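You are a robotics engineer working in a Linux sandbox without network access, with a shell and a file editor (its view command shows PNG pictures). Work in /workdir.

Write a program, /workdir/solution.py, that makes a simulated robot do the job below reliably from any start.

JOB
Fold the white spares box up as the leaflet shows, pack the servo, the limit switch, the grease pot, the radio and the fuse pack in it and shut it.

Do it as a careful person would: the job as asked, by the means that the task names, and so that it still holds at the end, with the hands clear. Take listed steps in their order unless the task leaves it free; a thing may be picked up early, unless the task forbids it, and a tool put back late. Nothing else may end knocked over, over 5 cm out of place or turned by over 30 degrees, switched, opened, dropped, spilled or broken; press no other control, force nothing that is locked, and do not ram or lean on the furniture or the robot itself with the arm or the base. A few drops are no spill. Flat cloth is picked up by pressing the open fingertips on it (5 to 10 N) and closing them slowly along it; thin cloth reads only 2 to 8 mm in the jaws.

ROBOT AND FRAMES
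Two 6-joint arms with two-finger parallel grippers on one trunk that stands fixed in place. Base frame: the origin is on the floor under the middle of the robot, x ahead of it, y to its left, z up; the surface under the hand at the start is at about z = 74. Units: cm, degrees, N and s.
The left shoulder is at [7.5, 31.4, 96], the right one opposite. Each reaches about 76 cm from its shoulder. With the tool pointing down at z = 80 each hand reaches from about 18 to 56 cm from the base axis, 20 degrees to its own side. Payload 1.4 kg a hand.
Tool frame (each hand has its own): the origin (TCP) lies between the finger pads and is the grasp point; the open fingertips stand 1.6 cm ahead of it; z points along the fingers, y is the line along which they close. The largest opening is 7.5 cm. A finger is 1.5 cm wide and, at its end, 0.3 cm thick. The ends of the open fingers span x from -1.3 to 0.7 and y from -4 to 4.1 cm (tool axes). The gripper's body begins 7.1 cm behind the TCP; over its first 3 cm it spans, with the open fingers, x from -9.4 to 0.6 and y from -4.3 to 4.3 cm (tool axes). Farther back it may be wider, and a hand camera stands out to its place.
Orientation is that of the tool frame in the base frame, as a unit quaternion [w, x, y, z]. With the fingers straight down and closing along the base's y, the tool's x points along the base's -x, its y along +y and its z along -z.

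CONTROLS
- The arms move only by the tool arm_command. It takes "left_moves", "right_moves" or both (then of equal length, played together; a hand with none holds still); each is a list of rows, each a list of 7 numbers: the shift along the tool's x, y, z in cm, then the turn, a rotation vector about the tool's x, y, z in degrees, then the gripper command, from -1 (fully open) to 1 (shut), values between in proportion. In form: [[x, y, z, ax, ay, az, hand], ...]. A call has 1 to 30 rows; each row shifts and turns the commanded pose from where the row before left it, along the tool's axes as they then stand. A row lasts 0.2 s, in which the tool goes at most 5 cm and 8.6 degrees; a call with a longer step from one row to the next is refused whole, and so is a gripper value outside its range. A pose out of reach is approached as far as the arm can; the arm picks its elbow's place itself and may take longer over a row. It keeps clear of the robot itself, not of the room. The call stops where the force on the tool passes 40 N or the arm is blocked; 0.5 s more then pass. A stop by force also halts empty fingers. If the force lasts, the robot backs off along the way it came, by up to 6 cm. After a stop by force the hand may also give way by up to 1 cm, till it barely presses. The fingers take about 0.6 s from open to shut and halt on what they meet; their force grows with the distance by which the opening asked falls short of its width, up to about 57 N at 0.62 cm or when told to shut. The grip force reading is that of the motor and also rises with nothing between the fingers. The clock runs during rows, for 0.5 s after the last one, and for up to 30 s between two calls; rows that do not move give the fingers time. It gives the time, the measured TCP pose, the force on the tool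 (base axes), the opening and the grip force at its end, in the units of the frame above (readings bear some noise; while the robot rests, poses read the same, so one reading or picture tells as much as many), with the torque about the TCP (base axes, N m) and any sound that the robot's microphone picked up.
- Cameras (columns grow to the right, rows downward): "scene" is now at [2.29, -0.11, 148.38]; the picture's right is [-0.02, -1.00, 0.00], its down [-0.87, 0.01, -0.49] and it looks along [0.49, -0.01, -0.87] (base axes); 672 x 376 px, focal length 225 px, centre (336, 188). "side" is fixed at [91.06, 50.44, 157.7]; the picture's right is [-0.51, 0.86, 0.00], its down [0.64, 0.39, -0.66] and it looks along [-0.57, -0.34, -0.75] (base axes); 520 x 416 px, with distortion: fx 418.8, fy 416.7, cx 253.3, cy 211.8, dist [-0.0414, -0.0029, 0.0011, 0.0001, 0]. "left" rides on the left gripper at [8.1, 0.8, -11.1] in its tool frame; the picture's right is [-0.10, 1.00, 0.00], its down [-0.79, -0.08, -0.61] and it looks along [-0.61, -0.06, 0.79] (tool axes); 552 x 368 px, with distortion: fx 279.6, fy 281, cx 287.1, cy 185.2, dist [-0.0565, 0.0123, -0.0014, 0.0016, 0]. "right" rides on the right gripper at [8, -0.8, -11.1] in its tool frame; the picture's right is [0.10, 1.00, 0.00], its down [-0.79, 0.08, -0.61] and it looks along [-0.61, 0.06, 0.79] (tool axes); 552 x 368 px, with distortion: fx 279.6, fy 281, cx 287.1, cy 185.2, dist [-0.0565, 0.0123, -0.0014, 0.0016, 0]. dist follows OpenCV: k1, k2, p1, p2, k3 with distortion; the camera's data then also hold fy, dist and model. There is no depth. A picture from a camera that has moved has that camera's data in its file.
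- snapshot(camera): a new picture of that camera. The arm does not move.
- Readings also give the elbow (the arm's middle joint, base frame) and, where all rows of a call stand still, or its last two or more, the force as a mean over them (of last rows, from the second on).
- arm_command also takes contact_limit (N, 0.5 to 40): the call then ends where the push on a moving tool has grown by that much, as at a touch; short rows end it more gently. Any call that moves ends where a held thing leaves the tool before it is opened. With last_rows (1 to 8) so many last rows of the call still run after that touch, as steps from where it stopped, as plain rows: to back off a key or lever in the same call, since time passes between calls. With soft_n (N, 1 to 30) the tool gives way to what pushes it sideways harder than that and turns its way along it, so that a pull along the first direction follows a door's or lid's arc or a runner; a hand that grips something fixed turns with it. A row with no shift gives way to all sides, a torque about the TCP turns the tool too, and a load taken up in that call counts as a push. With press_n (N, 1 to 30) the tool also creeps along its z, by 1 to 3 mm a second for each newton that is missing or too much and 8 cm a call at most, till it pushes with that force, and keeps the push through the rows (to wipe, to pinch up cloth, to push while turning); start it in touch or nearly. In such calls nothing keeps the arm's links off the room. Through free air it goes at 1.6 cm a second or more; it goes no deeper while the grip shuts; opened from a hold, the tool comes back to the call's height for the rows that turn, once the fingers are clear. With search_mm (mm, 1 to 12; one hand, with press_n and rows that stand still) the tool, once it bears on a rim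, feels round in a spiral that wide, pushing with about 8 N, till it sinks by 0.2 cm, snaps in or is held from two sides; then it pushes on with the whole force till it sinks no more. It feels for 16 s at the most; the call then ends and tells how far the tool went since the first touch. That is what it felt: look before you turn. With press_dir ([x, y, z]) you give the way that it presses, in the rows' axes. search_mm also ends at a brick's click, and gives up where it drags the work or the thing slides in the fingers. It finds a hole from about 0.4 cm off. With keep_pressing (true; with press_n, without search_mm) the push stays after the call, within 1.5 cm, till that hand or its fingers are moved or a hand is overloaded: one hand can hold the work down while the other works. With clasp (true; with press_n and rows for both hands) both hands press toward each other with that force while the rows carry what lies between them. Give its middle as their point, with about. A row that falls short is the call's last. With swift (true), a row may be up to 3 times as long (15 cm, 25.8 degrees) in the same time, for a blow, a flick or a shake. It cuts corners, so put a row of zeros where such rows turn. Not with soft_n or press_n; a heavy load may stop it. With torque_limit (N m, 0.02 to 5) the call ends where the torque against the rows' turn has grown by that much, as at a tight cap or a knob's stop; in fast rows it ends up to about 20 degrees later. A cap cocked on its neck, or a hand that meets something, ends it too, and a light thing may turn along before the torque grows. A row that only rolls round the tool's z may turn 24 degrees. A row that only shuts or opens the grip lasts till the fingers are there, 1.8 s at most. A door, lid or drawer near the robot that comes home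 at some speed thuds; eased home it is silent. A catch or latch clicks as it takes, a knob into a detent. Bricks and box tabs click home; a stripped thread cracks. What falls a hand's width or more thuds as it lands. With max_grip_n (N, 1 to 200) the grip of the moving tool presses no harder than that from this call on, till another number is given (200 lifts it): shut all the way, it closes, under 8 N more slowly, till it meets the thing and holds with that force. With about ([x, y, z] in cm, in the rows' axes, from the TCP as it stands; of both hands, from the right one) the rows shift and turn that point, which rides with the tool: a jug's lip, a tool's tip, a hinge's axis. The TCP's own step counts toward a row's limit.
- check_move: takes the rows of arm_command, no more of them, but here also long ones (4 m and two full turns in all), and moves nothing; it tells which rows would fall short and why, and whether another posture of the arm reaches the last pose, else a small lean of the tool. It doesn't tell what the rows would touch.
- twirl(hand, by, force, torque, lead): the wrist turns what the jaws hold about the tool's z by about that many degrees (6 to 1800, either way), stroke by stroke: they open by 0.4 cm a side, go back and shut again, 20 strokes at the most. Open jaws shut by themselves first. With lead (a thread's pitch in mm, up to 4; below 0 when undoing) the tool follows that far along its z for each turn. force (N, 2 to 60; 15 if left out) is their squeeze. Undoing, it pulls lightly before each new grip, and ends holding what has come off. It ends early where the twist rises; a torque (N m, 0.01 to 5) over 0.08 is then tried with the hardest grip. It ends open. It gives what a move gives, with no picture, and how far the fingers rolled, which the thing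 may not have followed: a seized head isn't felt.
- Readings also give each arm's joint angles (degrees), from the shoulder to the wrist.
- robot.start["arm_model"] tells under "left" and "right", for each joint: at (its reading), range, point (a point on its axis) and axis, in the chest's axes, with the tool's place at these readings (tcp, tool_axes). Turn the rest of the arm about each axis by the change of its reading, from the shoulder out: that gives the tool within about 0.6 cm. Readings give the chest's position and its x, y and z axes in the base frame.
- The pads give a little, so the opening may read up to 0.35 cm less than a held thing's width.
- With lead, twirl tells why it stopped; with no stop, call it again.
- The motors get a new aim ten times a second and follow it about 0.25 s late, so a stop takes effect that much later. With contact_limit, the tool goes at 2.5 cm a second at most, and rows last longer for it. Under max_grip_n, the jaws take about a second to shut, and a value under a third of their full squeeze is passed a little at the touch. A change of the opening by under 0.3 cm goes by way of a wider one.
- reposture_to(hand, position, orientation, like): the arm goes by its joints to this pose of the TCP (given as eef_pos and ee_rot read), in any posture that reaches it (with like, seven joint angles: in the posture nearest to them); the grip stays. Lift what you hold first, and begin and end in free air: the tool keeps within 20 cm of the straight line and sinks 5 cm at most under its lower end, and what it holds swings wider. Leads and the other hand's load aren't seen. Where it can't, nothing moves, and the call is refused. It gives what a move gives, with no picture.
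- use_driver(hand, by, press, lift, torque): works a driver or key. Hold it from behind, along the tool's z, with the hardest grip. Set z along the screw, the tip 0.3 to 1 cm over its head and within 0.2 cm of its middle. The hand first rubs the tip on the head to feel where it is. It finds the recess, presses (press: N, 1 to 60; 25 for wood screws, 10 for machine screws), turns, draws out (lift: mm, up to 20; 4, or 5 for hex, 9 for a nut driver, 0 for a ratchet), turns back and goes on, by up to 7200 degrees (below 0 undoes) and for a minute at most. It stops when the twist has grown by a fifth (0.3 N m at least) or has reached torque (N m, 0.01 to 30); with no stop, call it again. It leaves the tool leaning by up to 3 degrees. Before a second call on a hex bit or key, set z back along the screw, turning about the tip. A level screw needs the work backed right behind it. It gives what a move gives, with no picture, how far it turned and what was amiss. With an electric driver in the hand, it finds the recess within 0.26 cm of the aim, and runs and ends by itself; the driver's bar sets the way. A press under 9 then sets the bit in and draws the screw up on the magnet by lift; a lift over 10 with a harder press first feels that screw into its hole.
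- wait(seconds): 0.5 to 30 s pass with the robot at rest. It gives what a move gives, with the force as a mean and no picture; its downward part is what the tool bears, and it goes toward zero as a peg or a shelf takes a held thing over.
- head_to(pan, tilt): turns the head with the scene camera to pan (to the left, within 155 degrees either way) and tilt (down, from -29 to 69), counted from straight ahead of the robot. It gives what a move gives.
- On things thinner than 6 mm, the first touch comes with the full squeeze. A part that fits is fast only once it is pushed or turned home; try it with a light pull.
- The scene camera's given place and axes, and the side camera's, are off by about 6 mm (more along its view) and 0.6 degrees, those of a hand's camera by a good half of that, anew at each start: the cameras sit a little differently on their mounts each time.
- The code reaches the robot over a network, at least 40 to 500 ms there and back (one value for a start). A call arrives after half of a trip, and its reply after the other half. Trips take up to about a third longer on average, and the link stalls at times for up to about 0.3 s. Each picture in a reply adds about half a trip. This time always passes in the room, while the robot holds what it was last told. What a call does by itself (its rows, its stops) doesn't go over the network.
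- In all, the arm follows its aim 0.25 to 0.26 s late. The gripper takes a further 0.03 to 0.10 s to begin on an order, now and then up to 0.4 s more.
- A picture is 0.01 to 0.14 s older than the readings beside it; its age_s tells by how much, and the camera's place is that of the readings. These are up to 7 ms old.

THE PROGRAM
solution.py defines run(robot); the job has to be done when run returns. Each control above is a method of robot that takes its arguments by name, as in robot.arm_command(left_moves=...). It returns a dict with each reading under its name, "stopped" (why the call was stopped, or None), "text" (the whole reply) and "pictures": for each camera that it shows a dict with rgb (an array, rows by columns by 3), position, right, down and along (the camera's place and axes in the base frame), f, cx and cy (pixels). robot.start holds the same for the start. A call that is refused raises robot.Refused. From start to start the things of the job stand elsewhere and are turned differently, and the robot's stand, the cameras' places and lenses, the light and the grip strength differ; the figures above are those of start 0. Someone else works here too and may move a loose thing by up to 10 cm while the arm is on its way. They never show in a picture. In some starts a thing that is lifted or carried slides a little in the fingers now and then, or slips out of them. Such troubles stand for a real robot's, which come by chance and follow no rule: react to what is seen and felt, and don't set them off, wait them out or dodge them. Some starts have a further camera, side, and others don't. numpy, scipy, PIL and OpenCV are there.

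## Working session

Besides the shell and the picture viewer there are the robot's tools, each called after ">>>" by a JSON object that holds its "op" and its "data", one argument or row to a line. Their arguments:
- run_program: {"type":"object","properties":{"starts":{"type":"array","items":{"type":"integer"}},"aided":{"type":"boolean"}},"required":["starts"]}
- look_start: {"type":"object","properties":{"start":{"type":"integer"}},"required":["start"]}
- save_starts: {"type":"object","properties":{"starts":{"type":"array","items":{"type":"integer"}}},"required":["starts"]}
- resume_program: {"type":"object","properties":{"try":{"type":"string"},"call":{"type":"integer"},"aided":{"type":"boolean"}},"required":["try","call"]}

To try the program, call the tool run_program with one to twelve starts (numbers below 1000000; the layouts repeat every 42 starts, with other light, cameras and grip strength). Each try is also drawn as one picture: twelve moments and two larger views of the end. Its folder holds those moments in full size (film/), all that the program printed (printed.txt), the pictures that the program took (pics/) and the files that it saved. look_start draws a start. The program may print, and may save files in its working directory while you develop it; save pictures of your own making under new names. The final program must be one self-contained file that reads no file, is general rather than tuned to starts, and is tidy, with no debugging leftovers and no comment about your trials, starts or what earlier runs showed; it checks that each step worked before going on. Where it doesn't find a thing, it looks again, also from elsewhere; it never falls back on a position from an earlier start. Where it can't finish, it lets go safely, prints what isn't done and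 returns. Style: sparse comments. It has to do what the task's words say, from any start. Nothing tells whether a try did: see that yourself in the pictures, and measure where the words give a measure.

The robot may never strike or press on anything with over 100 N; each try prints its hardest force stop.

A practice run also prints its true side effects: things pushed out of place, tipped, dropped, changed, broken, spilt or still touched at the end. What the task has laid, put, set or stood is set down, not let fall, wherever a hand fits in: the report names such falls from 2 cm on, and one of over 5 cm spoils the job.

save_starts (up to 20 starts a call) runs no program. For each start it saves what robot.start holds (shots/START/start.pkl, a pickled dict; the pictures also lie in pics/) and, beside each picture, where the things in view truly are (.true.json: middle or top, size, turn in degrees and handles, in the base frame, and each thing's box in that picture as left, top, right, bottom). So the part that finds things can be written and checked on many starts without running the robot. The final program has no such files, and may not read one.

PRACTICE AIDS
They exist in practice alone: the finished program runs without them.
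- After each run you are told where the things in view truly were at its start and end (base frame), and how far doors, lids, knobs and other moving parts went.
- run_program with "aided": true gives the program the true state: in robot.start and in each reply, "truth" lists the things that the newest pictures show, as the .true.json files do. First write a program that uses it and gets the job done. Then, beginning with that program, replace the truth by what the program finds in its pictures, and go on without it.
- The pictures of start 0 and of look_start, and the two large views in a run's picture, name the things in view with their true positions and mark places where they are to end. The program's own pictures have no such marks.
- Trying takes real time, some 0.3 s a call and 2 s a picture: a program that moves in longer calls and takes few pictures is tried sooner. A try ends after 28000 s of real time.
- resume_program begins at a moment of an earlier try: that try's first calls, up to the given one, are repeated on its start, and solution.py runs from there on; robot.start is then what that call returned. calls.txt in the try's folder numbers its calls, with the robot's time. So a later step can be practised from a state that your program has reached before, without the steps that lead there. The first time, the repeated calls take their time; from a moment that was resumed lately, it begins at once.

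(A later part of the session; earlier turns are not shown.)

```bash
cd /workdir && wc -l src/*.py exp/h.py exp/full.py && cat src/job.py
```

```text
   195 src/base.py
   106 src/bench.py
    81 src/calib.py
   423 src/folds.py
   236 src/items.py
   125 src/job.py
   158 src/lid.py
   115 src/model.py
   283 src/motion.py
    87 src/parts.py
   128 src/plan.py
    53 src/scene.py
   189 src/track.py
   115 exp/h.py
    49 exp/full.py
  2343 total


EARS = {'back ear-': 158, 'back ear+': 158, 'front ear-': 142, 'front ear+': 142}  # how far each is bent


class Job(Closer):
    def stages(self):
        return [('find the blank and the parts', self.take_in), ('fold up the side walls', self.fold_sides),
                ('fold in the ears', self.fold_ears), ('fold up the front wall and tuck it in', self.fold_front),
                ('fold up the wings and the flap', self.fold_lid), ('pack the parts', self.pack_parts),
                ('raise the back wall', self.fold_back), ('shut the lid', self.shut_lid)]

    def take_in(self):
        self.survey()
        self.loose = {name: self.spot(name) for name in PARTS}
        self.claim_space()

    def raise_flaps(self, flaps):
        """Folds up each flap, given with how far to bend it and where it may rest; those in reach come first."""
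        while flaps:
            name = self.easiest({name: [sweeping_ways(name, self.angles)] for name in flaps})
            self.raise_flap(name, *flaps.pop(name))

    def fold_sides(self):
        self.raise_flaps({'side+': (142, 74), 'side-': (142, 74)})

    def ear_steps(self, name, arm):
        """One hand turns the ear, while the other one holds the card down well away from it."""
        end = 'front' if arm is self.front_arm() else 'back'
        depths = (20.5, 22) if name.startswith(end) else (36, 38)
        return ear_ways(arm, name, self.angles, EARS[name]), holding_ways(self.other(arm), end, depths)

    def fold_ears(self):
        front, back = self.front_arm(), self.back_arm()
        for _ in range(10):
            names = [name for name, most in EARS.items() if self.angles[name] < 0.5 * most]
            if not names:
                return
            jobs = [(name, back) for name in names if 'back' in name] + [(name, front) for name in names]
            options = {job: self.ear_steps(*job) for job in jobs}
            job = self.easiest(options)
            self.fold_ear(job[0], *self.choose(*options[job]))
        raise Trouble('the ears did not fold in')

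    def fold_front(self):
        arm = self.front_arm()
        holds, tucks = holding_ways(self.other(arm), 'front', (22, 24.5)), tucking_ways(arm)
        for _ in range(12):
            front, roll, lifts = self.angles['front'], self.angles['roll'], lifting_ways(arm, self.angles)
            if front < 8 and roll < 15:
                self.raise_flap('roll', 0, 15, later=[holds, lifts, tucks])
            elif front + roll < 115 and (front < 30 or roll < 46):
                self.lift_front(*self.choose(lifts, holds, later=[tucks]))
            elif self.tuck_roll(*self.choose(tucks, holds)):
                self.seat_top(self.choose(seating_ways(arm)))
                self.release(arm)
                self.look(arm)
                return
        raise Trouble('the tabs of the front wall did not click in')

    def fold_lid(self):
        self.raise_flaps({'wing+': (171, 91), 'wing-': (171, 91), 'flap': (122, 55)})

    def pack_parts(self):
        for _ in range(2):
            for name in PARTS:
                if name not in self.packed or leeway(name, self.packed[name]) < -0.1:
                    self.packed.pop(name, None)
                    self.pack(name)

    def fold_back(self):
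        front, back = self.front_arm(), self.back_arm()
        for _ in range(5):
            if self.slope() > 30:
                return
            low = self.slope() < 8
            ways = hoisting_ways(back, self.angles) if low else raising_ways(back, self.angles)
            later = [raising_ways(back, self.angles), closing_ways(back, {'back': 40, 'lid': 0}), guiding_ways(front, self.angles)]
            way, hold = self.choose(ways, seating_ways(front), later=later)
            self.seat_top(hold)
            (self.hoist if low else self.raise_back)(way)
            self.park(back)
            self.release(front)
            self.park()
            self.look(changed={'back': (0, 40 if low else 80), 'lid': (-10, 30)})
        raise Trouble('the back wall did not come up')

    def shut_lid(self):
        for _ in range(4):
            self.tuck_flap(*self.choose(closing_ways(self.back_arm(), self.angles), guiding_ways(self.front_arm(), self.angles)))
            self.angles.update(back=80, lid=30)
            self.park()
            self.take(self.robot.wait(seconds=10))
            self.look(changed={'back': (30, 90), 'lid': (0, 95)})
            if self.slope() > 174:
                return
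        raise Trouble('the lid did not stay shut')

    def give_up(self):
        """Lets go of whatever the hands hold, and takes them away."""
        for arm in self.arms:
            if self.parked(arm):
                continue
            arm.start_afresh()
            if arm.squeeze > 10 and arm.width > 1.4:
                self.go(arm, shift(0, 0, TABLE + 1.5 - arm.now[2, 3]) @ arm.goal, speed=2.5, contact_limit=12)
            self.jaws(arm, min(arm.width + 2, OPEN), max_grip_n=200)
            self.go(arm, shift(0, 0, 6) @ arm.goal, speed=5)
        self.park()


def run(robot):
    job = Job(robot)
    stages = job.stages()
    try:
        while stages:
            stages[0][1]()
            del stages[0]
        print('The box is folded, packed and shut.')
    except (Trouble, robot.Refused) as trouble:
        print(f'Stopped, as {trouble}. Not done:', '; '.join(text for text, _ in stages))
        try:
            job.give_up()
        except (Trouble, robot.Refused):
            print('The hands could not be taken to their resting places.')
```

```bash
cd /workdir && cat src/plan.py
```

```text
BENT = 33  # an arm whose elbow is straighter than this presses and holds its height poorly


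class Way:
    """One way to do a step: the hand's key poses in the box frame, what it costs and how it is carried out."""

    def __init__(self, cost, poses, width, touches=(), bears=None, **details):
        self.cost, self.poses, self.width, self.touches, self.bears = cost, np.array(poses), width, touches, bears
        self.arm = self.only = None
        self.fixed, self.margin, self.bend = slice(None), 0.7, BENT
        self.__dict__.update(details)

    def clearance(self, angles):
        """How near the hand comes to the table and to the panels that it isn't meant to touch."""
        cloud, finger = hand_cloud(self.width)
        P = spread(self.poses[self.fixed], cloud)
        least = P[:, ~finger, 2].min()
        for name, T, hull in zip(NAMES, panel_poses(angles), HULLS):
            if T[2, 2] < 0.995 or apply(T, vec(*hull[0], 0))[2] > 1:
                Q = apply(inv(T), P[:, ~finger] if name in self.touches else P)
                out = np.maximum(np.r_[hull.min(0), 0] - Q, Q - np.r_[hull.max(0), CARD])
                least = min(least, np.linalg.norm(np.maximum(out, 0), axis=-1).min())
        return least

    def clear(self, angles):
        return self.clearance(angles) > self.margin


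def standing_walls(angles):
    return [name for name in ('side+', 'side-') if angles[name] > 50]


class Planner(Bench):
    """Chooses among the ways to do a step, and shifts the box where none is in reach."""

    def __init__(self, robot):
        super().__init__(robot)
        self.loose = {}
        self.bounds = None

    def claim_space(self):
        """The box may be moved within the span of the blank and the parts, but no farther from the robot."""
        P = apply(self.B, footprint({}))
        ys = np.r_[P[:, 1], [T[1, 3] for T in self.loose.values()]]
        self.bounds = (vec(15, ys.min() - 1), vec(P[:, 0].max() + 1.5, ys.max() + 1))

    def part_gap(self, P, but=()):
        return gap_to({name: T for name, T in self.loose.items() if name not in but}, P)

    def costs(self, ways, boxes, margin):
        """The cost of each way with each arm at each pose of the box; infinite where it can't be done."""
        table = np.full((len(boxes), len(ways), 2), np.inf)
        for j, way in enumerate(ways):
            poses = boxes[:, None] @ way.poses
            fine = self.part_gap(spread(poses, hand_points(way.width)), way.touches).min(1) > 0.6
            if way.bears is not None:
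                fine &= spread(boxes, way.bears[None])[:, 0, 0] > self.edge + margin / 2
            for k, arm in enumerate(self.arms):
                if way.only in (None, arm):
                    room = arm.room(poses, way.width, way.bend).min(1)
                    table[:, j, k] = np.where(fine & (room > margin), way.cost + 0.3 * np.maximum(12 - room, 0), np.inf)
        return table

    def places(self):
        """Poses to which the box can be slid, nearest first, with the cost of going there."""
        turns = np.arange(-60, 61, 6) if standing_walls(self.angles) else [0]
        steps = np.array(list(itertools.product(np.arange(-14, 9, 2), np.arange(-21, 22, 3), turns)))
        cost = np.linalg.norm(steps * vec(1, 0.8, 0.35), axis=1)
        x, y, yaw = self.B[0, 3], self.B[1, 3], yaw_of(self.B)
        rim = footprint(self.angles)
        weight = rim.mean(0)[None]
        start = self.part_gap(apply(self.B, rim))
        for i in np.argsort(cost)[1:]:
            path = np.array([planar(*(vec(x, y, yaw) + s * steps[i]), TABLE) for s in (0.25, 0.5, 0.75, 1)])
            P = spread(path, rim)
            if (P[-1, :, :2] > self.bounds[0]).all() and (P[-1, :, :2] < self.bounds[1]).all() \
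                    and min(path[-1, 0, 3] - 2, spread(path[-1], weight)[0, 0]) > self.edge + 4.5:
                overhang = max(0, self.edge + 10 - path[-1, 0, 3])
                yield path[-1], cost[i] + overhang + 8 * max(0, min(start, 1) - self.part_gap(P).min())

    def better_place(self, steps):
        """The cost of sliding the box to where all these steps can be done, and that pose; None if there is none."""
        best, least = None, np.inf
        places = self.places()
        while True:
            batch = list(itertools.islice(places, 60))
            if not batch or min(cost for _, cost in batch) > least:
                return least, best
            boxes = np.array([B for B, _ in batch])
            total = sum(self.costs(ways, boxes, 6).min((1, 2)) for ways in steps) + [cost for _, cost in batch]
            if total.min() < least:
                best, least = boxes[total.argmin()], total.min()

    def best(self, ways):
        """The best of the ways with the box where it is, or None."""
        table = self.costs(ways, self.B[None], 3)[0]
        if not np.isfinite(table).any():
            return None
        j, k = np.unravel_index(table.argmin(), table.shape)
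        ways[j].arm = self.arms[k]
        return ways[j]

    def easiest(self, options):
        """The key of those steps that are in reach, or else of those for which the box has to move least."""
        options = {key: [[w for w in step if w.clear(self.angles)] for step in steps] for key, steps in options.items()}
        ready = [key for key, steps in options.items() if all(map(self.best, steps))]
        return ready[0] if ready else min(options, key=lambda key: self.better_place(options[key])[0] if all(options[key]) else np.inf)

    def choose(self, *steps, later=()):
        """The best way for each step. If the box has to move for them, it is put where the later steps can be done too."""
        steps, later = ([[w for w in step if w.clear(self.angles)] for step in s] for s in (steps, later))
        later = [step for step in later if step]
        for _ in range(7 if all(steps) else 0):
            best = [self.best(ways) for ways in steps]
            if all(best) and self.B[0, 3] > self.edge + 5:
                return best if len(best) > 1 else best[0]
            goals = (self.better_place(steps + later[:n])[1] for n in range(len(later), -1, -1))
            goal = next((B for B in goals if B is not None), None)
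            if goal is not None:
                self.slide_box(goal)
            elif any(way.bend for way in itertools.chain(*steps)):
                for way in itertools.chain(*steps):
                    way.bend = 0
            else:
                break
        raise Trouble('no way was found to reach the box')
```

```bash
cd /workdir && cat src/folds.py
```

```text
LEVEL = -2.5  # the roll that puts one fingertip on the card and the other on the table
TOED = -5.0  # the same, with the tip on the table sure to touch
GRIPPED = 0.12  # shut jaws read wider than this with card between them
SPOTS = {'side': (-6, 0, 6), 'wing': (-2, 0, 2), 'flap': (-4, 0, 4), 'roll': (-2, 0, 2), 'fron': (-3, 0, 3)}


def crease_frames(name, angles):
    """Hinge frames at the places along a flap where a hand may work."""
    return [hinge_frame(name, angles) @ shift(0, y + {'wing+': 1.2, 'wing-': -1.2}.get(name, 0), 0) for y in SPOTS[name[:4]]]


def about_crease(H, degrees):
    """The turn that folds the panel of this hinge frame on by so many degrees."""
    return turn_about(apply(H, (0, 0, CARD / 2)), -H[:3, 1] * degrees)


def jaw_pose(frame, inner, outer, y, side, pitch):
    """The pose and opening that put the two fingertips at these (x, z) of a frame."""
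    (a, b), (c, d) = inner, outer
    return hand_pose(frame, ((a + c) / 2, y, (b + d) / 2), side, bearing(d - b, c - a), pitch), float(np.hypot(c - a, d - b))


def rolled(way, anchor, roll, width):
    """The hand's pose in the box frame with one fingertip on the card, anchor cm inside the crease."""
    return hand_pose(way.H, (-anchor, 0, CARD), way.side, roll, way.pitch, at=TIP - vec(0, way.side * width / 2, 0))


def tip_loads(way, outer):
    """The push of each fingertip, when the one outside the flap bears this share."""
    return vec(1 - outer, outer)[::way.side] * 26


def sweeping_ways(name, angles):
    """One fingertip bears on the card inside a flap, while the hand rolls about it and the other one lifts the flap."""
    length, angle = panel_length(name), np.clip(angles[name], 0, 90)
    outer = length * cos(angle) + 0.4 + 0.7 * sin(angle)
    anchor = 1.25 if name == 'roll' else min(7.4 - outer, length + 1.3)
    tops = (43,) if name == 'roll' else (29,) if angle < 8 else (42, 33) if angle < 50 else (35,)
    ways = []
    for H, side, pitch, top in itertools.product(crease_frames(name, angles), (1, -1), (-12, 0, 12, 24), tops):
        way = Way(abs(pitch) / (5 if angle < 8 else 12) + (tops[0] - top) / 4, [], 6.0, family(name), apply(H, (-anchor, 0, 0)),
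                  H=H, side=side, pitch=pitch, top=top, anchor=anchor, span=anchor + outer, length=length, angle=angle)
        start = rolled(way, anchor, 0, way.span)
        way.poses = np.array([shift(0, 0, length * sin(angle) + 2) @ start, start, rolled(way, anchor, top / 2, way.span - 1),
                              rolled(way, anchor, top, 4)])
        if name == 'roll':
            way.touches = way.touches + ['front ear+', 'front ear-']
            way.cost += abs(H[0, 3]) + 3 * (pitch < 10) - abs(pitch) / 8
        ways.append(way)
    return ways


def ear_ways(arm, name, angles, most):
    """The jaws take an ear from above and turn it in. To reach farther, they may hold its wall upright meanwhile."""
    H, wall, ways = hinge_frame(name), PANELS[name][0], []
    up, out = H[:3, 1] * np.sign(H[0, 1] * H[0, 3]), H[:3, 0]
    edge_on = pose(np.array([np.cross(out, up), out, up]).T, apply(H, (0, 0, CARD / 2)))
    turns = np.r_[np.linspace(angles[name], most, 12), np.linspace(0.9 * most, 0.58 * most, 4)]
    for first, last in ((min(angles[wall] + 5, 90),) * 2, (92, 88)):
        walls = np.interp(turns - angles[name], (0, 40), (first, last))
        ears = np.array([panel_poses({wall: a, name: b})[NAMES.index(name)] for a, b in zip(walls, turns)])
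        for side, pitch in itertools.product((1, -1), (-15, 0, 12, 24, 33)):
            path = ears @ hand_pose(edge_on, (0, 3.2, 0.5), side, 0, pitch)
            entry = shift(np.sign(H[0, 3]) * 3.8 * (cos(angles[wall]) - cos(first)), 0, 0) @ path[0]
            ways.append(Way(abs(pitch) / 12 + (first == 92), [shift(0, 0, 3) @ entry, entry, *path[:12:2], path[11]], 2.5,
                            [name, wall], only=arm, path=path))
    return ways


def drawing_ways(angles, move):
    """The hand takes a wall that stands, leaning it in so that its fold is kept; or else it bears on the floor."""
    ways = []
    for name in standing_walls(angles):
        for H, side, pitch in itertools.product(crease_frames(name, angles), (1, -1), (-12, 0, 12, 24, 33)):
            T = about_crease(H, angles[name] - 90) @ hand_pose(H, (0, 0, 2.8), side, np.clip(90 - angles[name], 0, 7), pitch)
            lifted = [shift(0, 0, 3) @ T, move @ shift(0, 0, 4.5) @ T]
            ways.append(Way(abs(pitch) / 12, [T, move @ T] + lifted, 3.0, family(name), fixed=[0, 2], bend=20))
    for u, v, twist, pitch in itertools.product((-4, 0, 4), (1, 5), range(0, 360, 30), (0, 15, 28)) if not ways else ():
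        T = hand_pose(np.eye(4), (u, v, CARD), 1, 0, pitch, twist)
        ways.append(Way(pitch / 12 + abs(u) / 4, [T, move @ T, shift(0, 0, 3) @ T], 7.5, fixed=[0, 2]))
    return ways


def holding_ways(arm, end, depths):
    """Shut jaws bear on the card at these distances from one end of the floor, leaning away from it."""
    H = hinge_frame(end)
    ways = []
    for x, y, side, pitch in itertools.product(depths, (-3, 0, 3), (1, -1), (0, 14, 26)):
        T = hand_pose(H, (-x, y, CARD), side, 26, pitch)
        ways.append(Way(pitch / 12 + abs(y) / 6 + (max(depths) - x) / 2, [T, shift(0, 0, 7) @ T], 0.0, only=arm, bears=T[:3, 3]))
    return ways


def seating_ways(arm):
    """Shut jaws bear on the top of the front wall, and leave the room over the box free."""
    ways = []
    for twist, pitch in itertools.product(range(0, 360, 30), (0, 12, 24)):
        T = hand_pose(np.eye(4), (0, -8.85, 5.2), 1, 0, pitch, twist)
        if apply(T, hand_points(0.0))[:, 1].max() < -2:
            ways.append(Way(pitch / 24 + abs(sin(twist)), [T, shift(0, 0, 7) @ T], 0.0, NAMES, only=arm, bears=T[:3, 3]))
    return ways


def carried(grip, start, front, lean):
    """Where a hand that took the upright roll-over at one angle of the front wall goes, for another one and a lean inward."""
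    inner = NAMES.index('inner')
    before, after = (panel_poses({'front': f, 'roll': 90 + tilt - f})[inner] for f, tilt in ((start, 0), (front, lean)))
    return after @ inv(before) @ grip


def lifting_ways(arm, angles):
    """The jaws take the roll-over, crease it by leaning inward, and draw the front wall up by it."""
    start, ways = max(angles['front'], 0), []
    rise = shift(0, WALL * (1 - cos(start)), WALL * sin(start))
    for H, side, pitch, lean in itertools.product(rise @ np.array(crease_frames('roll', {})), (1, -1), (-12, 0, 12, 24), (42, 34)):
        poses = [hand_pose(H, tip, side, 0, pitch) for tip in ((2.5, 0, 0.4), (2.5, 0, 3.5), (0, 0, 2.7))]
        poses += [carried(poses[2], start, front, lean) for front in (0, 45, 85)]
        ways.append(Way(abs(pitch) / 12 + (42 - lean) / 4, poses + [poses[4] @ shift(0, 0, -4)], 3.0,
                        family('front') + ['front ear+', 'front ear-'], only=arm, H=H, side=side, pitch=pitch, lean=lean))
    return ways


def tucking_tips():
    """The (x, z) of the fingertip that folds the roll-over down, and of the one that backs the front wall.

    The wall is set nearly upright first, and leans out a little till the roll-over has passed over the ears.
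    """
    tips = [((8, 7.2), (9, 7.2)), ((0.6, 7.5), (6.4, 3.4)), ((-0.7, 8), (3, 4.1)), ((-2.4, 8.3), (0.9, 4.4))]
    for a in range(62, 173, 10):
        x, z, radius = (np.interp(a, (62, 115, 170), values) for values in ((0.8, 0.9, -0.45), (5.7, 5.6, 5.45), (3.75, 3.5, 3.3)))
        inner = x - radius * sin(a) + 0.15 * cos(a), z + radius * cos(a) + 0.15 * sin(a)
        tips.append((inner, (0.3 + 0.7 * max(x, 0), np.clip(inner[1] - 0.3, 2.2, 3.9))))
    return tips


def tucking_ways(arm):
    """The jaws fold the roll-over down near one end; then the hand leans along the wall and its body bears on the top."""
    H = hinge_frame('front')
    ways = []
    for side, pitch in itertools.product((1, -1), (-24, -12, 0, 12, 24)):
        path = [jaw_pose(H, *tips, 4.5 * side, side, pitch) for tips in tucking_tips()]
        seat = hand_pose(H, (-0.35, 4.5 * side, 3.3), side, 0, -30)
        shove = [hand_pose(H, (x, 4.5 * side, 4.3), side, -40, pitch) for x in (7, 0)]
        poses = [path[k][0] for k in (0, 1, 2, 3, 8, -1)] + [seat, shift(0, 0, 3) @ path[0][0], shift(0, 0, 5) @ seat]
        ways.append(Way(abs(pitch) / 12, poses, 4.2, NAMES, only=arm, fixed=[0, 1], path=path, seat=seat, shove=np.array(shove)))
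    return ways


class Folder(Planner):
    def hover(self, arm, goal, width):
        """Takes a hand to the goal over the top of the box, after taking the other one out of the way."""
        other = self.other(arm)
        if not (other.busy or self.parked(other)):
            self.park(other)
        self.travel({arm: goal}, self.height(), width)

    def approach(self, arm, goal, above, width, **options):
        self.hover(arm, shift(0, 0, above) @ goal, width)
        self.go(arm, goal, speed=4, **options)
        self.settle(arm)

    def lift_off(self, arm, cm):
        """Takes the load off a hand that bears down, and raises it."""
        rows = self.track(arm, [shift(0, 0, 0.02 * arm.load.sum()) @ arm.goal], 10, rest=2, load=(0, 0))
        arm.load = np.zeros(2)
        self.play({arm: rows + self.track(arm, [shift(0, 0, cm + 0.5) @ arm.goal], 10)[1:]}, max_grip_n=200)

    def slide_box(self, goal):
        """Draws the box over the table, as far toward the goal as one hand reaches."""
        for share in (1, 0.6, 0.3):
            end = blend(self.B, goal, share)
            ways = drawing_ways(self.angles, inv(self.B) @ end)
            way = self.best([w for w in ways if w.clear(self.angles)])
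            if way:
                break
        else:
            raise Trouble('the box could not be moved')
        arm, start = way.arm, self.B @ way.poses[0]
        if way.touches:
            self.approach(arm, start, 3, 3.0)
            self.jaws(arm, 0, rest=4, max_grip_n=200)
        else:
            self.approach(arm, shift(0, 0, 0.4) @ start, 1.5, OPEN)
            self.press(arm, (4, 4), 0.4)
        touch, move = arm.now, end @ inv(self.B)
        self.go(arm, move @ arm.goal, speed=5)
        miss = (move @ touch - arm.now)[:3, 3]
        self.go(arm, shift(miss[0], miss[1], 0) @ arm.goal, speed=3)
        moved = arm.now @ inv(touch) @ self.B
        self.B = planar(*moved[:2, 3], yaw_of(moved), TABLE)
        if way.touches:
            self.let_go(arm)
        else:
            arm.goal = shift(*(arm.now[:2, 3] - arm.goal[:2, 3]), 0) @ arm.goal
            self.lift_off(arm, 5)
        self.look(arm, slide=2.5)

    def set_down(self, way):
        """Puts the fingertips on either side of a flap's edge and bears down. Tells whether that went well."""
        arm, flat = way.arm, way.angle < 8
        roll = TOED if flat else LEVEL
        start = self.B @ rolled(way, way.anchor, roll, way.span)
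        self.approach(arm, shift(0, 0, 0.45) @ start, way.length * sin(way.angle) + 1.2, way.span)
        if flat:
            self.press(arm, (4.5, 4.5), 0.45)
            self.go(arm, (arm.goal @ shift(0, -0.55 * way.side, 0), way.span - 1.2), rest=3, max_grip_n=20)
            way.anchor = np.clip(arm.width - way.length * cos(way.angle), way.anchor - 0.7, way.anchor)
        stopped = self.press(arm, 0.88 * tip_loads(way, 0.4)) if flat else self.press(arm, tip_loads(way, 0), 0.45)
        way.sunk = way.level = (self.B @ rolled(way, way.anchor, roll, arm.width) - arm.goal)[2, 3]
        way.origin = 0.0
        way.origin = self.inside(way) - way.anchor
        return not stopped

    def inside(self, way):
        """How far inside the crease the inner fingertip stands."""
        return -apply(inv(self.B @ way.H) @ way.arm.now, TIP - vec(0, way.side * way.arm.width / 2, 0))[0] - way.origin

    def roll_to(self, way, roll, width, jaws=None, pull=0.3, **options):
        """Rolls the hand about its inner fingertip, and keeps that one's push up."""
        way.sunk += 0.7 * self.sinking(way.arm)
        way.roll = roll
        goal = shift(0, 0, -way.sunk) @ self.B @ rolled(way, way.anchor + pull, roll, width)
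        options.setdefault('load', tip_loads(way, 0))
        return self.go(way.arm, goal, speed=2.5, width=jaws or width, **options)

    def prise(self, way):
        """Rolls the hand while its jaws pinch the edge of a flap that lies flat."""
        arm = way.arm
        jaws = arm.width - 2
        for roll, force, load in ((TOED, 7, arm.load), (0, 14, tip_loads(way, 0))):
            if self.roll_to(way, roll, arm.width - 0.05, jaws, 0.1 * (roll > TOED), load=load, rest=2 * (roll == TOED), max_grip_n=force):
                return False
            if arm.squeeze < 1.5:
                return False
        way.sunk += 0.7 * self.sinking(arm)
        way.roll = way.top
        arc = [rolled(way, way.anchor + 0.1, roll, arm.width - 0.4 * (roll / 30) ** 2) for roll in np.linspace(0, way.top, 5)[1:]]
        return not self.go(arm, *shift(0, 0, -way.sunk) @ self.B @ np.array(arc), speed=6.5, width=jaws, max_grip_n=18)

    def roll_up(self, way, most):
        """Rolls the hand while its jaws press on a raised flap's edge; lays the flap over once the edge has slid up the pad."""
        arm = way.arm
        for roll in np.linspace(LEVEL, way.top, 5):
            steep = np.degrees(np.arcsin(min(sin(way.angle) + way.anchor / way.length * sin(roll - LEVEL), sin(79))))
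            width = way.anchor * cos(roll) + way.length * cos(steep)
            jaws = max(width - 1.2, way.anchor * cos(roll) + 0.85)
            if self.roll_to(way, roll, width, jaws if roll == LEVEL or jaws < arm.opening - 0.32 else arm.opening,
                            rest=4 * (roll == LEVEL), max_grip_n=12 if steep > 52 else 8.5):
                return False
        inside = self.inside(way)
        if arm.width - inside * cos(roll) > way.length * cos(64) or inside < 2.6:
            return True
        radius = min(0.75 * way.length, inside * sin(way.top))
        for angle in np.arange(roll + 85, most + 12, 12).clip(0, most):
            turned = about_crease(np.eye(4), angle)
            tip, edge = (apply(turned, (r, 0, z))[[0, 2]] + (inside, -CARD) for r, z in ((radius, 0), (way.length, CARD)))
            if edge @ tip < 0:
                break
            if self.roll_to(way, bearing(tip[1], tip[0]), np.linalg.norm(tip), pull=0.8, max_grip_n=30):
                return False
        return True

    def sweep(self, way, most):
        """Works a flap up as far as one placing of the hand allows, and keeps it there so that the fold sets."""
        arm = way.arm
        if self.set_down(way) and (self.prise(way) if way.angle < 8 else self.roll_up(way, most)):
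            self.take(self.robot.wait(seconds=5))
            span = min(way.anchor + way.length + 0.3, OPEN)
            steps = ((way.roll, arm.width + 0.5, way.sunk - 0.1), (way.roll / 2, span, way.level - 0.15), (4, span, way.level - 0.3))
            self.go(arm, *[(shift(0, 0, -sunk) @ self.B @ rolled(way, way.anchor, r, w), w) for r, w, sunk in steps],
                    speed=7, load=arm.load / 2)
        else:
            self.jaws(arm, min(arm.width + 2, OPEN), max_grip_n=200)
        self.lift_off(arm, way.length + 1)

    def stand_up(self, way, length, angle, rise=0.0):
        """Takes a half raised flap between the jaws, which set it upright as they shut."""
        arm, H = way.arm, self.B @ way.H
        depth = min(length * sin(angle) - 0.25, 2.4)
        low = length * sin(angle) + CARD / 2 - depth
        ends = length * cos(angle), low * cos(angle) / sin(angle)
        outer = max(ends) + (0.7 if angle < 45 else 1.3)
        inner = min(ends) - 1.3 if angle > 30 else -0.5
        self.approach(arm, hand_pose(H, ((outer + inner) / 2, 0, low), way.side, 0, way.pitch), depth + 1, outer - inner)
        self.jaws(arm, 0, rest=3, max_grip_n=9)
        tips = [((length - depth / sin(a) / 2) * cos(a), 0, (length + rise) * sin(a) + CARD / 2 - depth)
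                for a in np.linspace(angle, 90, 5)[1:]]
        self.go(arm, *[hand_pose(H, tip, way.side, 0, way.pitch) for tip in tips], speed=2.5, max_grip_n=22)
        self.jaws(arm, 0, rest=2, max_grip_n=200)
        return arm.squeeze > 10 and GRIPPED < arm.width < 0.45

    def fold_ear(self, name, way, hold):
        arm, path = way.arm, self.B @ way.path
        self.hold_down(hold)
        self.approach(arm, self.B @ way.poses[1], 3, 4.0)
        self.go(arm, (path[0], 1.5), (path[0], 0), speed=3, rest=4, max_grip_n=200)
        changed = {PANELS[name][0]: (30, 100)}
        if arm.width > GRIPPED:
            self.go(arm, *path[1:12], speed=8)
            changed = {name: (55 if arm.width > GRIPPED else -10, 120)}
            self.take(self.robot.wait(seconds=4))
            self.go(arm, *path[12:], speed=8)
        self.let_go(arm)
        self.release(hold.arm)
        self.look(arm, changed=changed)

    def raise_flap(self, name, most, enough, later=()):
        """Folds up a flap that lies on the table, till it rests at enough degrees. A way that gains nothing is dropped."""
        dropped = set()
        for _ in range(16):
            before = self.angles[name]
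            if before >= enough - len(dropped):
                return
            ways = sweeping_ways(name, self.angles)
            ahead = later or [sweeping_ways(name, {**self.angles, name: 75})]
            try:
                way = self.choose([w for w in ways if (w.side, w.pitch) not in dropped], later=ahead)
            except Trouble:
                way = self.choose(ways, later=ahead)
            self.sweep(way, most)
            self.look(way.arm, changed={name: (0, 105 if most else 50)})
            if self.angles[name] < before + 2:
                dropped.add((way.side, way.pitch))
        raise Trouble(f'the {name} did not fold up')

    def let_go(self, arm, width=2.5, rise=4.5):
        self.jaws(arm, width, rest=2)
        self.go(arm, shift(0, 0, rise) @ arm.goal)

    def front_arm(self):
        return self.arms[int(self.B[1, 1] > 0)]

    def back_arm(self):
        return self.other(self.front_arm())

    def hold_down(self, way, force=14):
        self.approach(way.arm, shift(0, 0, 0.4) @ self.B @ way.poses[0], 1.5, 0.0)
        self.press(way.arm, (force / 2, force / 2), 0.4)
        way.arm.busy = True

    def seat_top(self, way):
        """Presses the top of the front wall down as far as it goes, and keeps the box held by it."""
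        self.hold_down(way, 16)
        for force in (14, 9):
            self.press(way.arm, (force, force))
            self.take(self.robot.wait(seconds=4))

    def release(self, arm):
        self.lift_off(arm, 7)
        arm.busy = False

    def lift_front(self, way, hold):
        """Creases the roll-over and draws the front wall up by it."""
        arm, start = way.arm, max(self.angles['front'], 0)
        self.hold_down(hold)
        held = self.stand_up(way, panel_length('roll'), start + self.angles['roll'], 0.5)
        if held:
            grip = inv(self.B) @ arm.goal
            bend = [(start * (1 - s), way.lean * s) for s in np.linspace(0, 1, 7)[1:]]
            for part, seconds in ((bend, 6), ([(a, way.lean) for a in np.linspace(0, 85, 9)[1:]], 4)):
                self.go(arm, *[self.B @ carried(grip, start, *angles) for angles in part], speed=5)
                self.take(self.robot.wait(seconds=seconds))
            held = arm.width > GRIPPED
            self.go(arm, *[self.B @ carried(grip, start, a, way.lean) for a in (72, 60, 48)], speed=6)
        self.jaws(arm, 3.0, rest=2)
        self.go(arm, arm.goal @ shift(0, 0, -4.5))
        self.release(hold.arm)
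        self.look(arm, changed={'front': (25, 65), 'roll': (40, 90)} if held else {'front': (0, 60), 'roll': (0, 90)})
        if self.angles['roll'] < 25:
            self.angles['roll'] = min(self.angles['roll'], 7)  # too low for the jaws: it has to be prised up further

    def roll_over(self, way):
        """Folds the roll-over down over the ears. Tells whether it went in without a jam."""
        arm, path = way.arm, [(self.B @ T, width) for T, width in way.path]
        self.approach(arm, path[0][0], 2, path[0][1])
        if self.angles['front'] < 44:
            self.go(arm, *[(T, 0.0) for T in self.B @ way.shove], speed=6)
            self.take(self.robot.wait(seconds=6))
            self.go(arm, self.B @ way.shove[0], path[0], speed=7)
        self.go(arm, *path[1:4], speed=4, max_grip_n=200)
        for goal in path[4:]:
            if arm.squeeze > 6 and arm.width > 4.8:
                return False
            self.go(arm, goal, speed=3)
            for _ in range(3):
                if max(arm.force[2], arm.squeeze) < 21:
                    break
                self.take(self.robot.wait(seconds=3))
            if arm.force[2] > 26:
                return False
            arm.trim = arm.trim + 0.7 * vec(1, 1, arm.force[2] < 17) * (apply(arm.goal, TIP) - apply(arm.now, TIP))
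        return True

    def click_in(self, way):
        """Holds the roll-over in with the jaws, and presses on its top with the hand's body."""
        arm = way.arm
        for width in (0.86, 0.78, 0.92):
            self.jaws(arm, 0.6, rest=16)
            arm.trim = np.zeros(3)
            self.go(arm, self.B @ way.seat, speed=5, width=1.4)
            self.settle(arm, 0.25)
            self.jaws(arm, width, rest=5)
            self.go(arm, rest=28, press_n=30, press_dir=(-arm.read[2, :3]).tolist())
            self.jaws(arm, 1.3, rest=10)
            self.pin_aim(arm)
            if 'click' in self.heard:
                return

    def tuck_roll(self, way, hold):
        """Folds the roll-over down and presses its tabs into their slots. Tells whether they clicked."""
        self.hold_down(hold)
        self.heard = ''
        if self.roll_over(way):
            self.click_in(way)
        self.let_go(way.arm, max(way.arm.width + 1.5, 3.0), 7)
        self.release(hold.arm)
        clicked = 'click' in self.heard
        if clicked:
            self.angles.update({'front': 90, 'roll': 180, 'side+': 89, 'side-': 89, 'front ear+': 90, 'front ear-': 90})
        self.look(way.arm, changed=None if clicked else {'front': (0, 95), 'roll': (30, 135)})
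        return clicked
```

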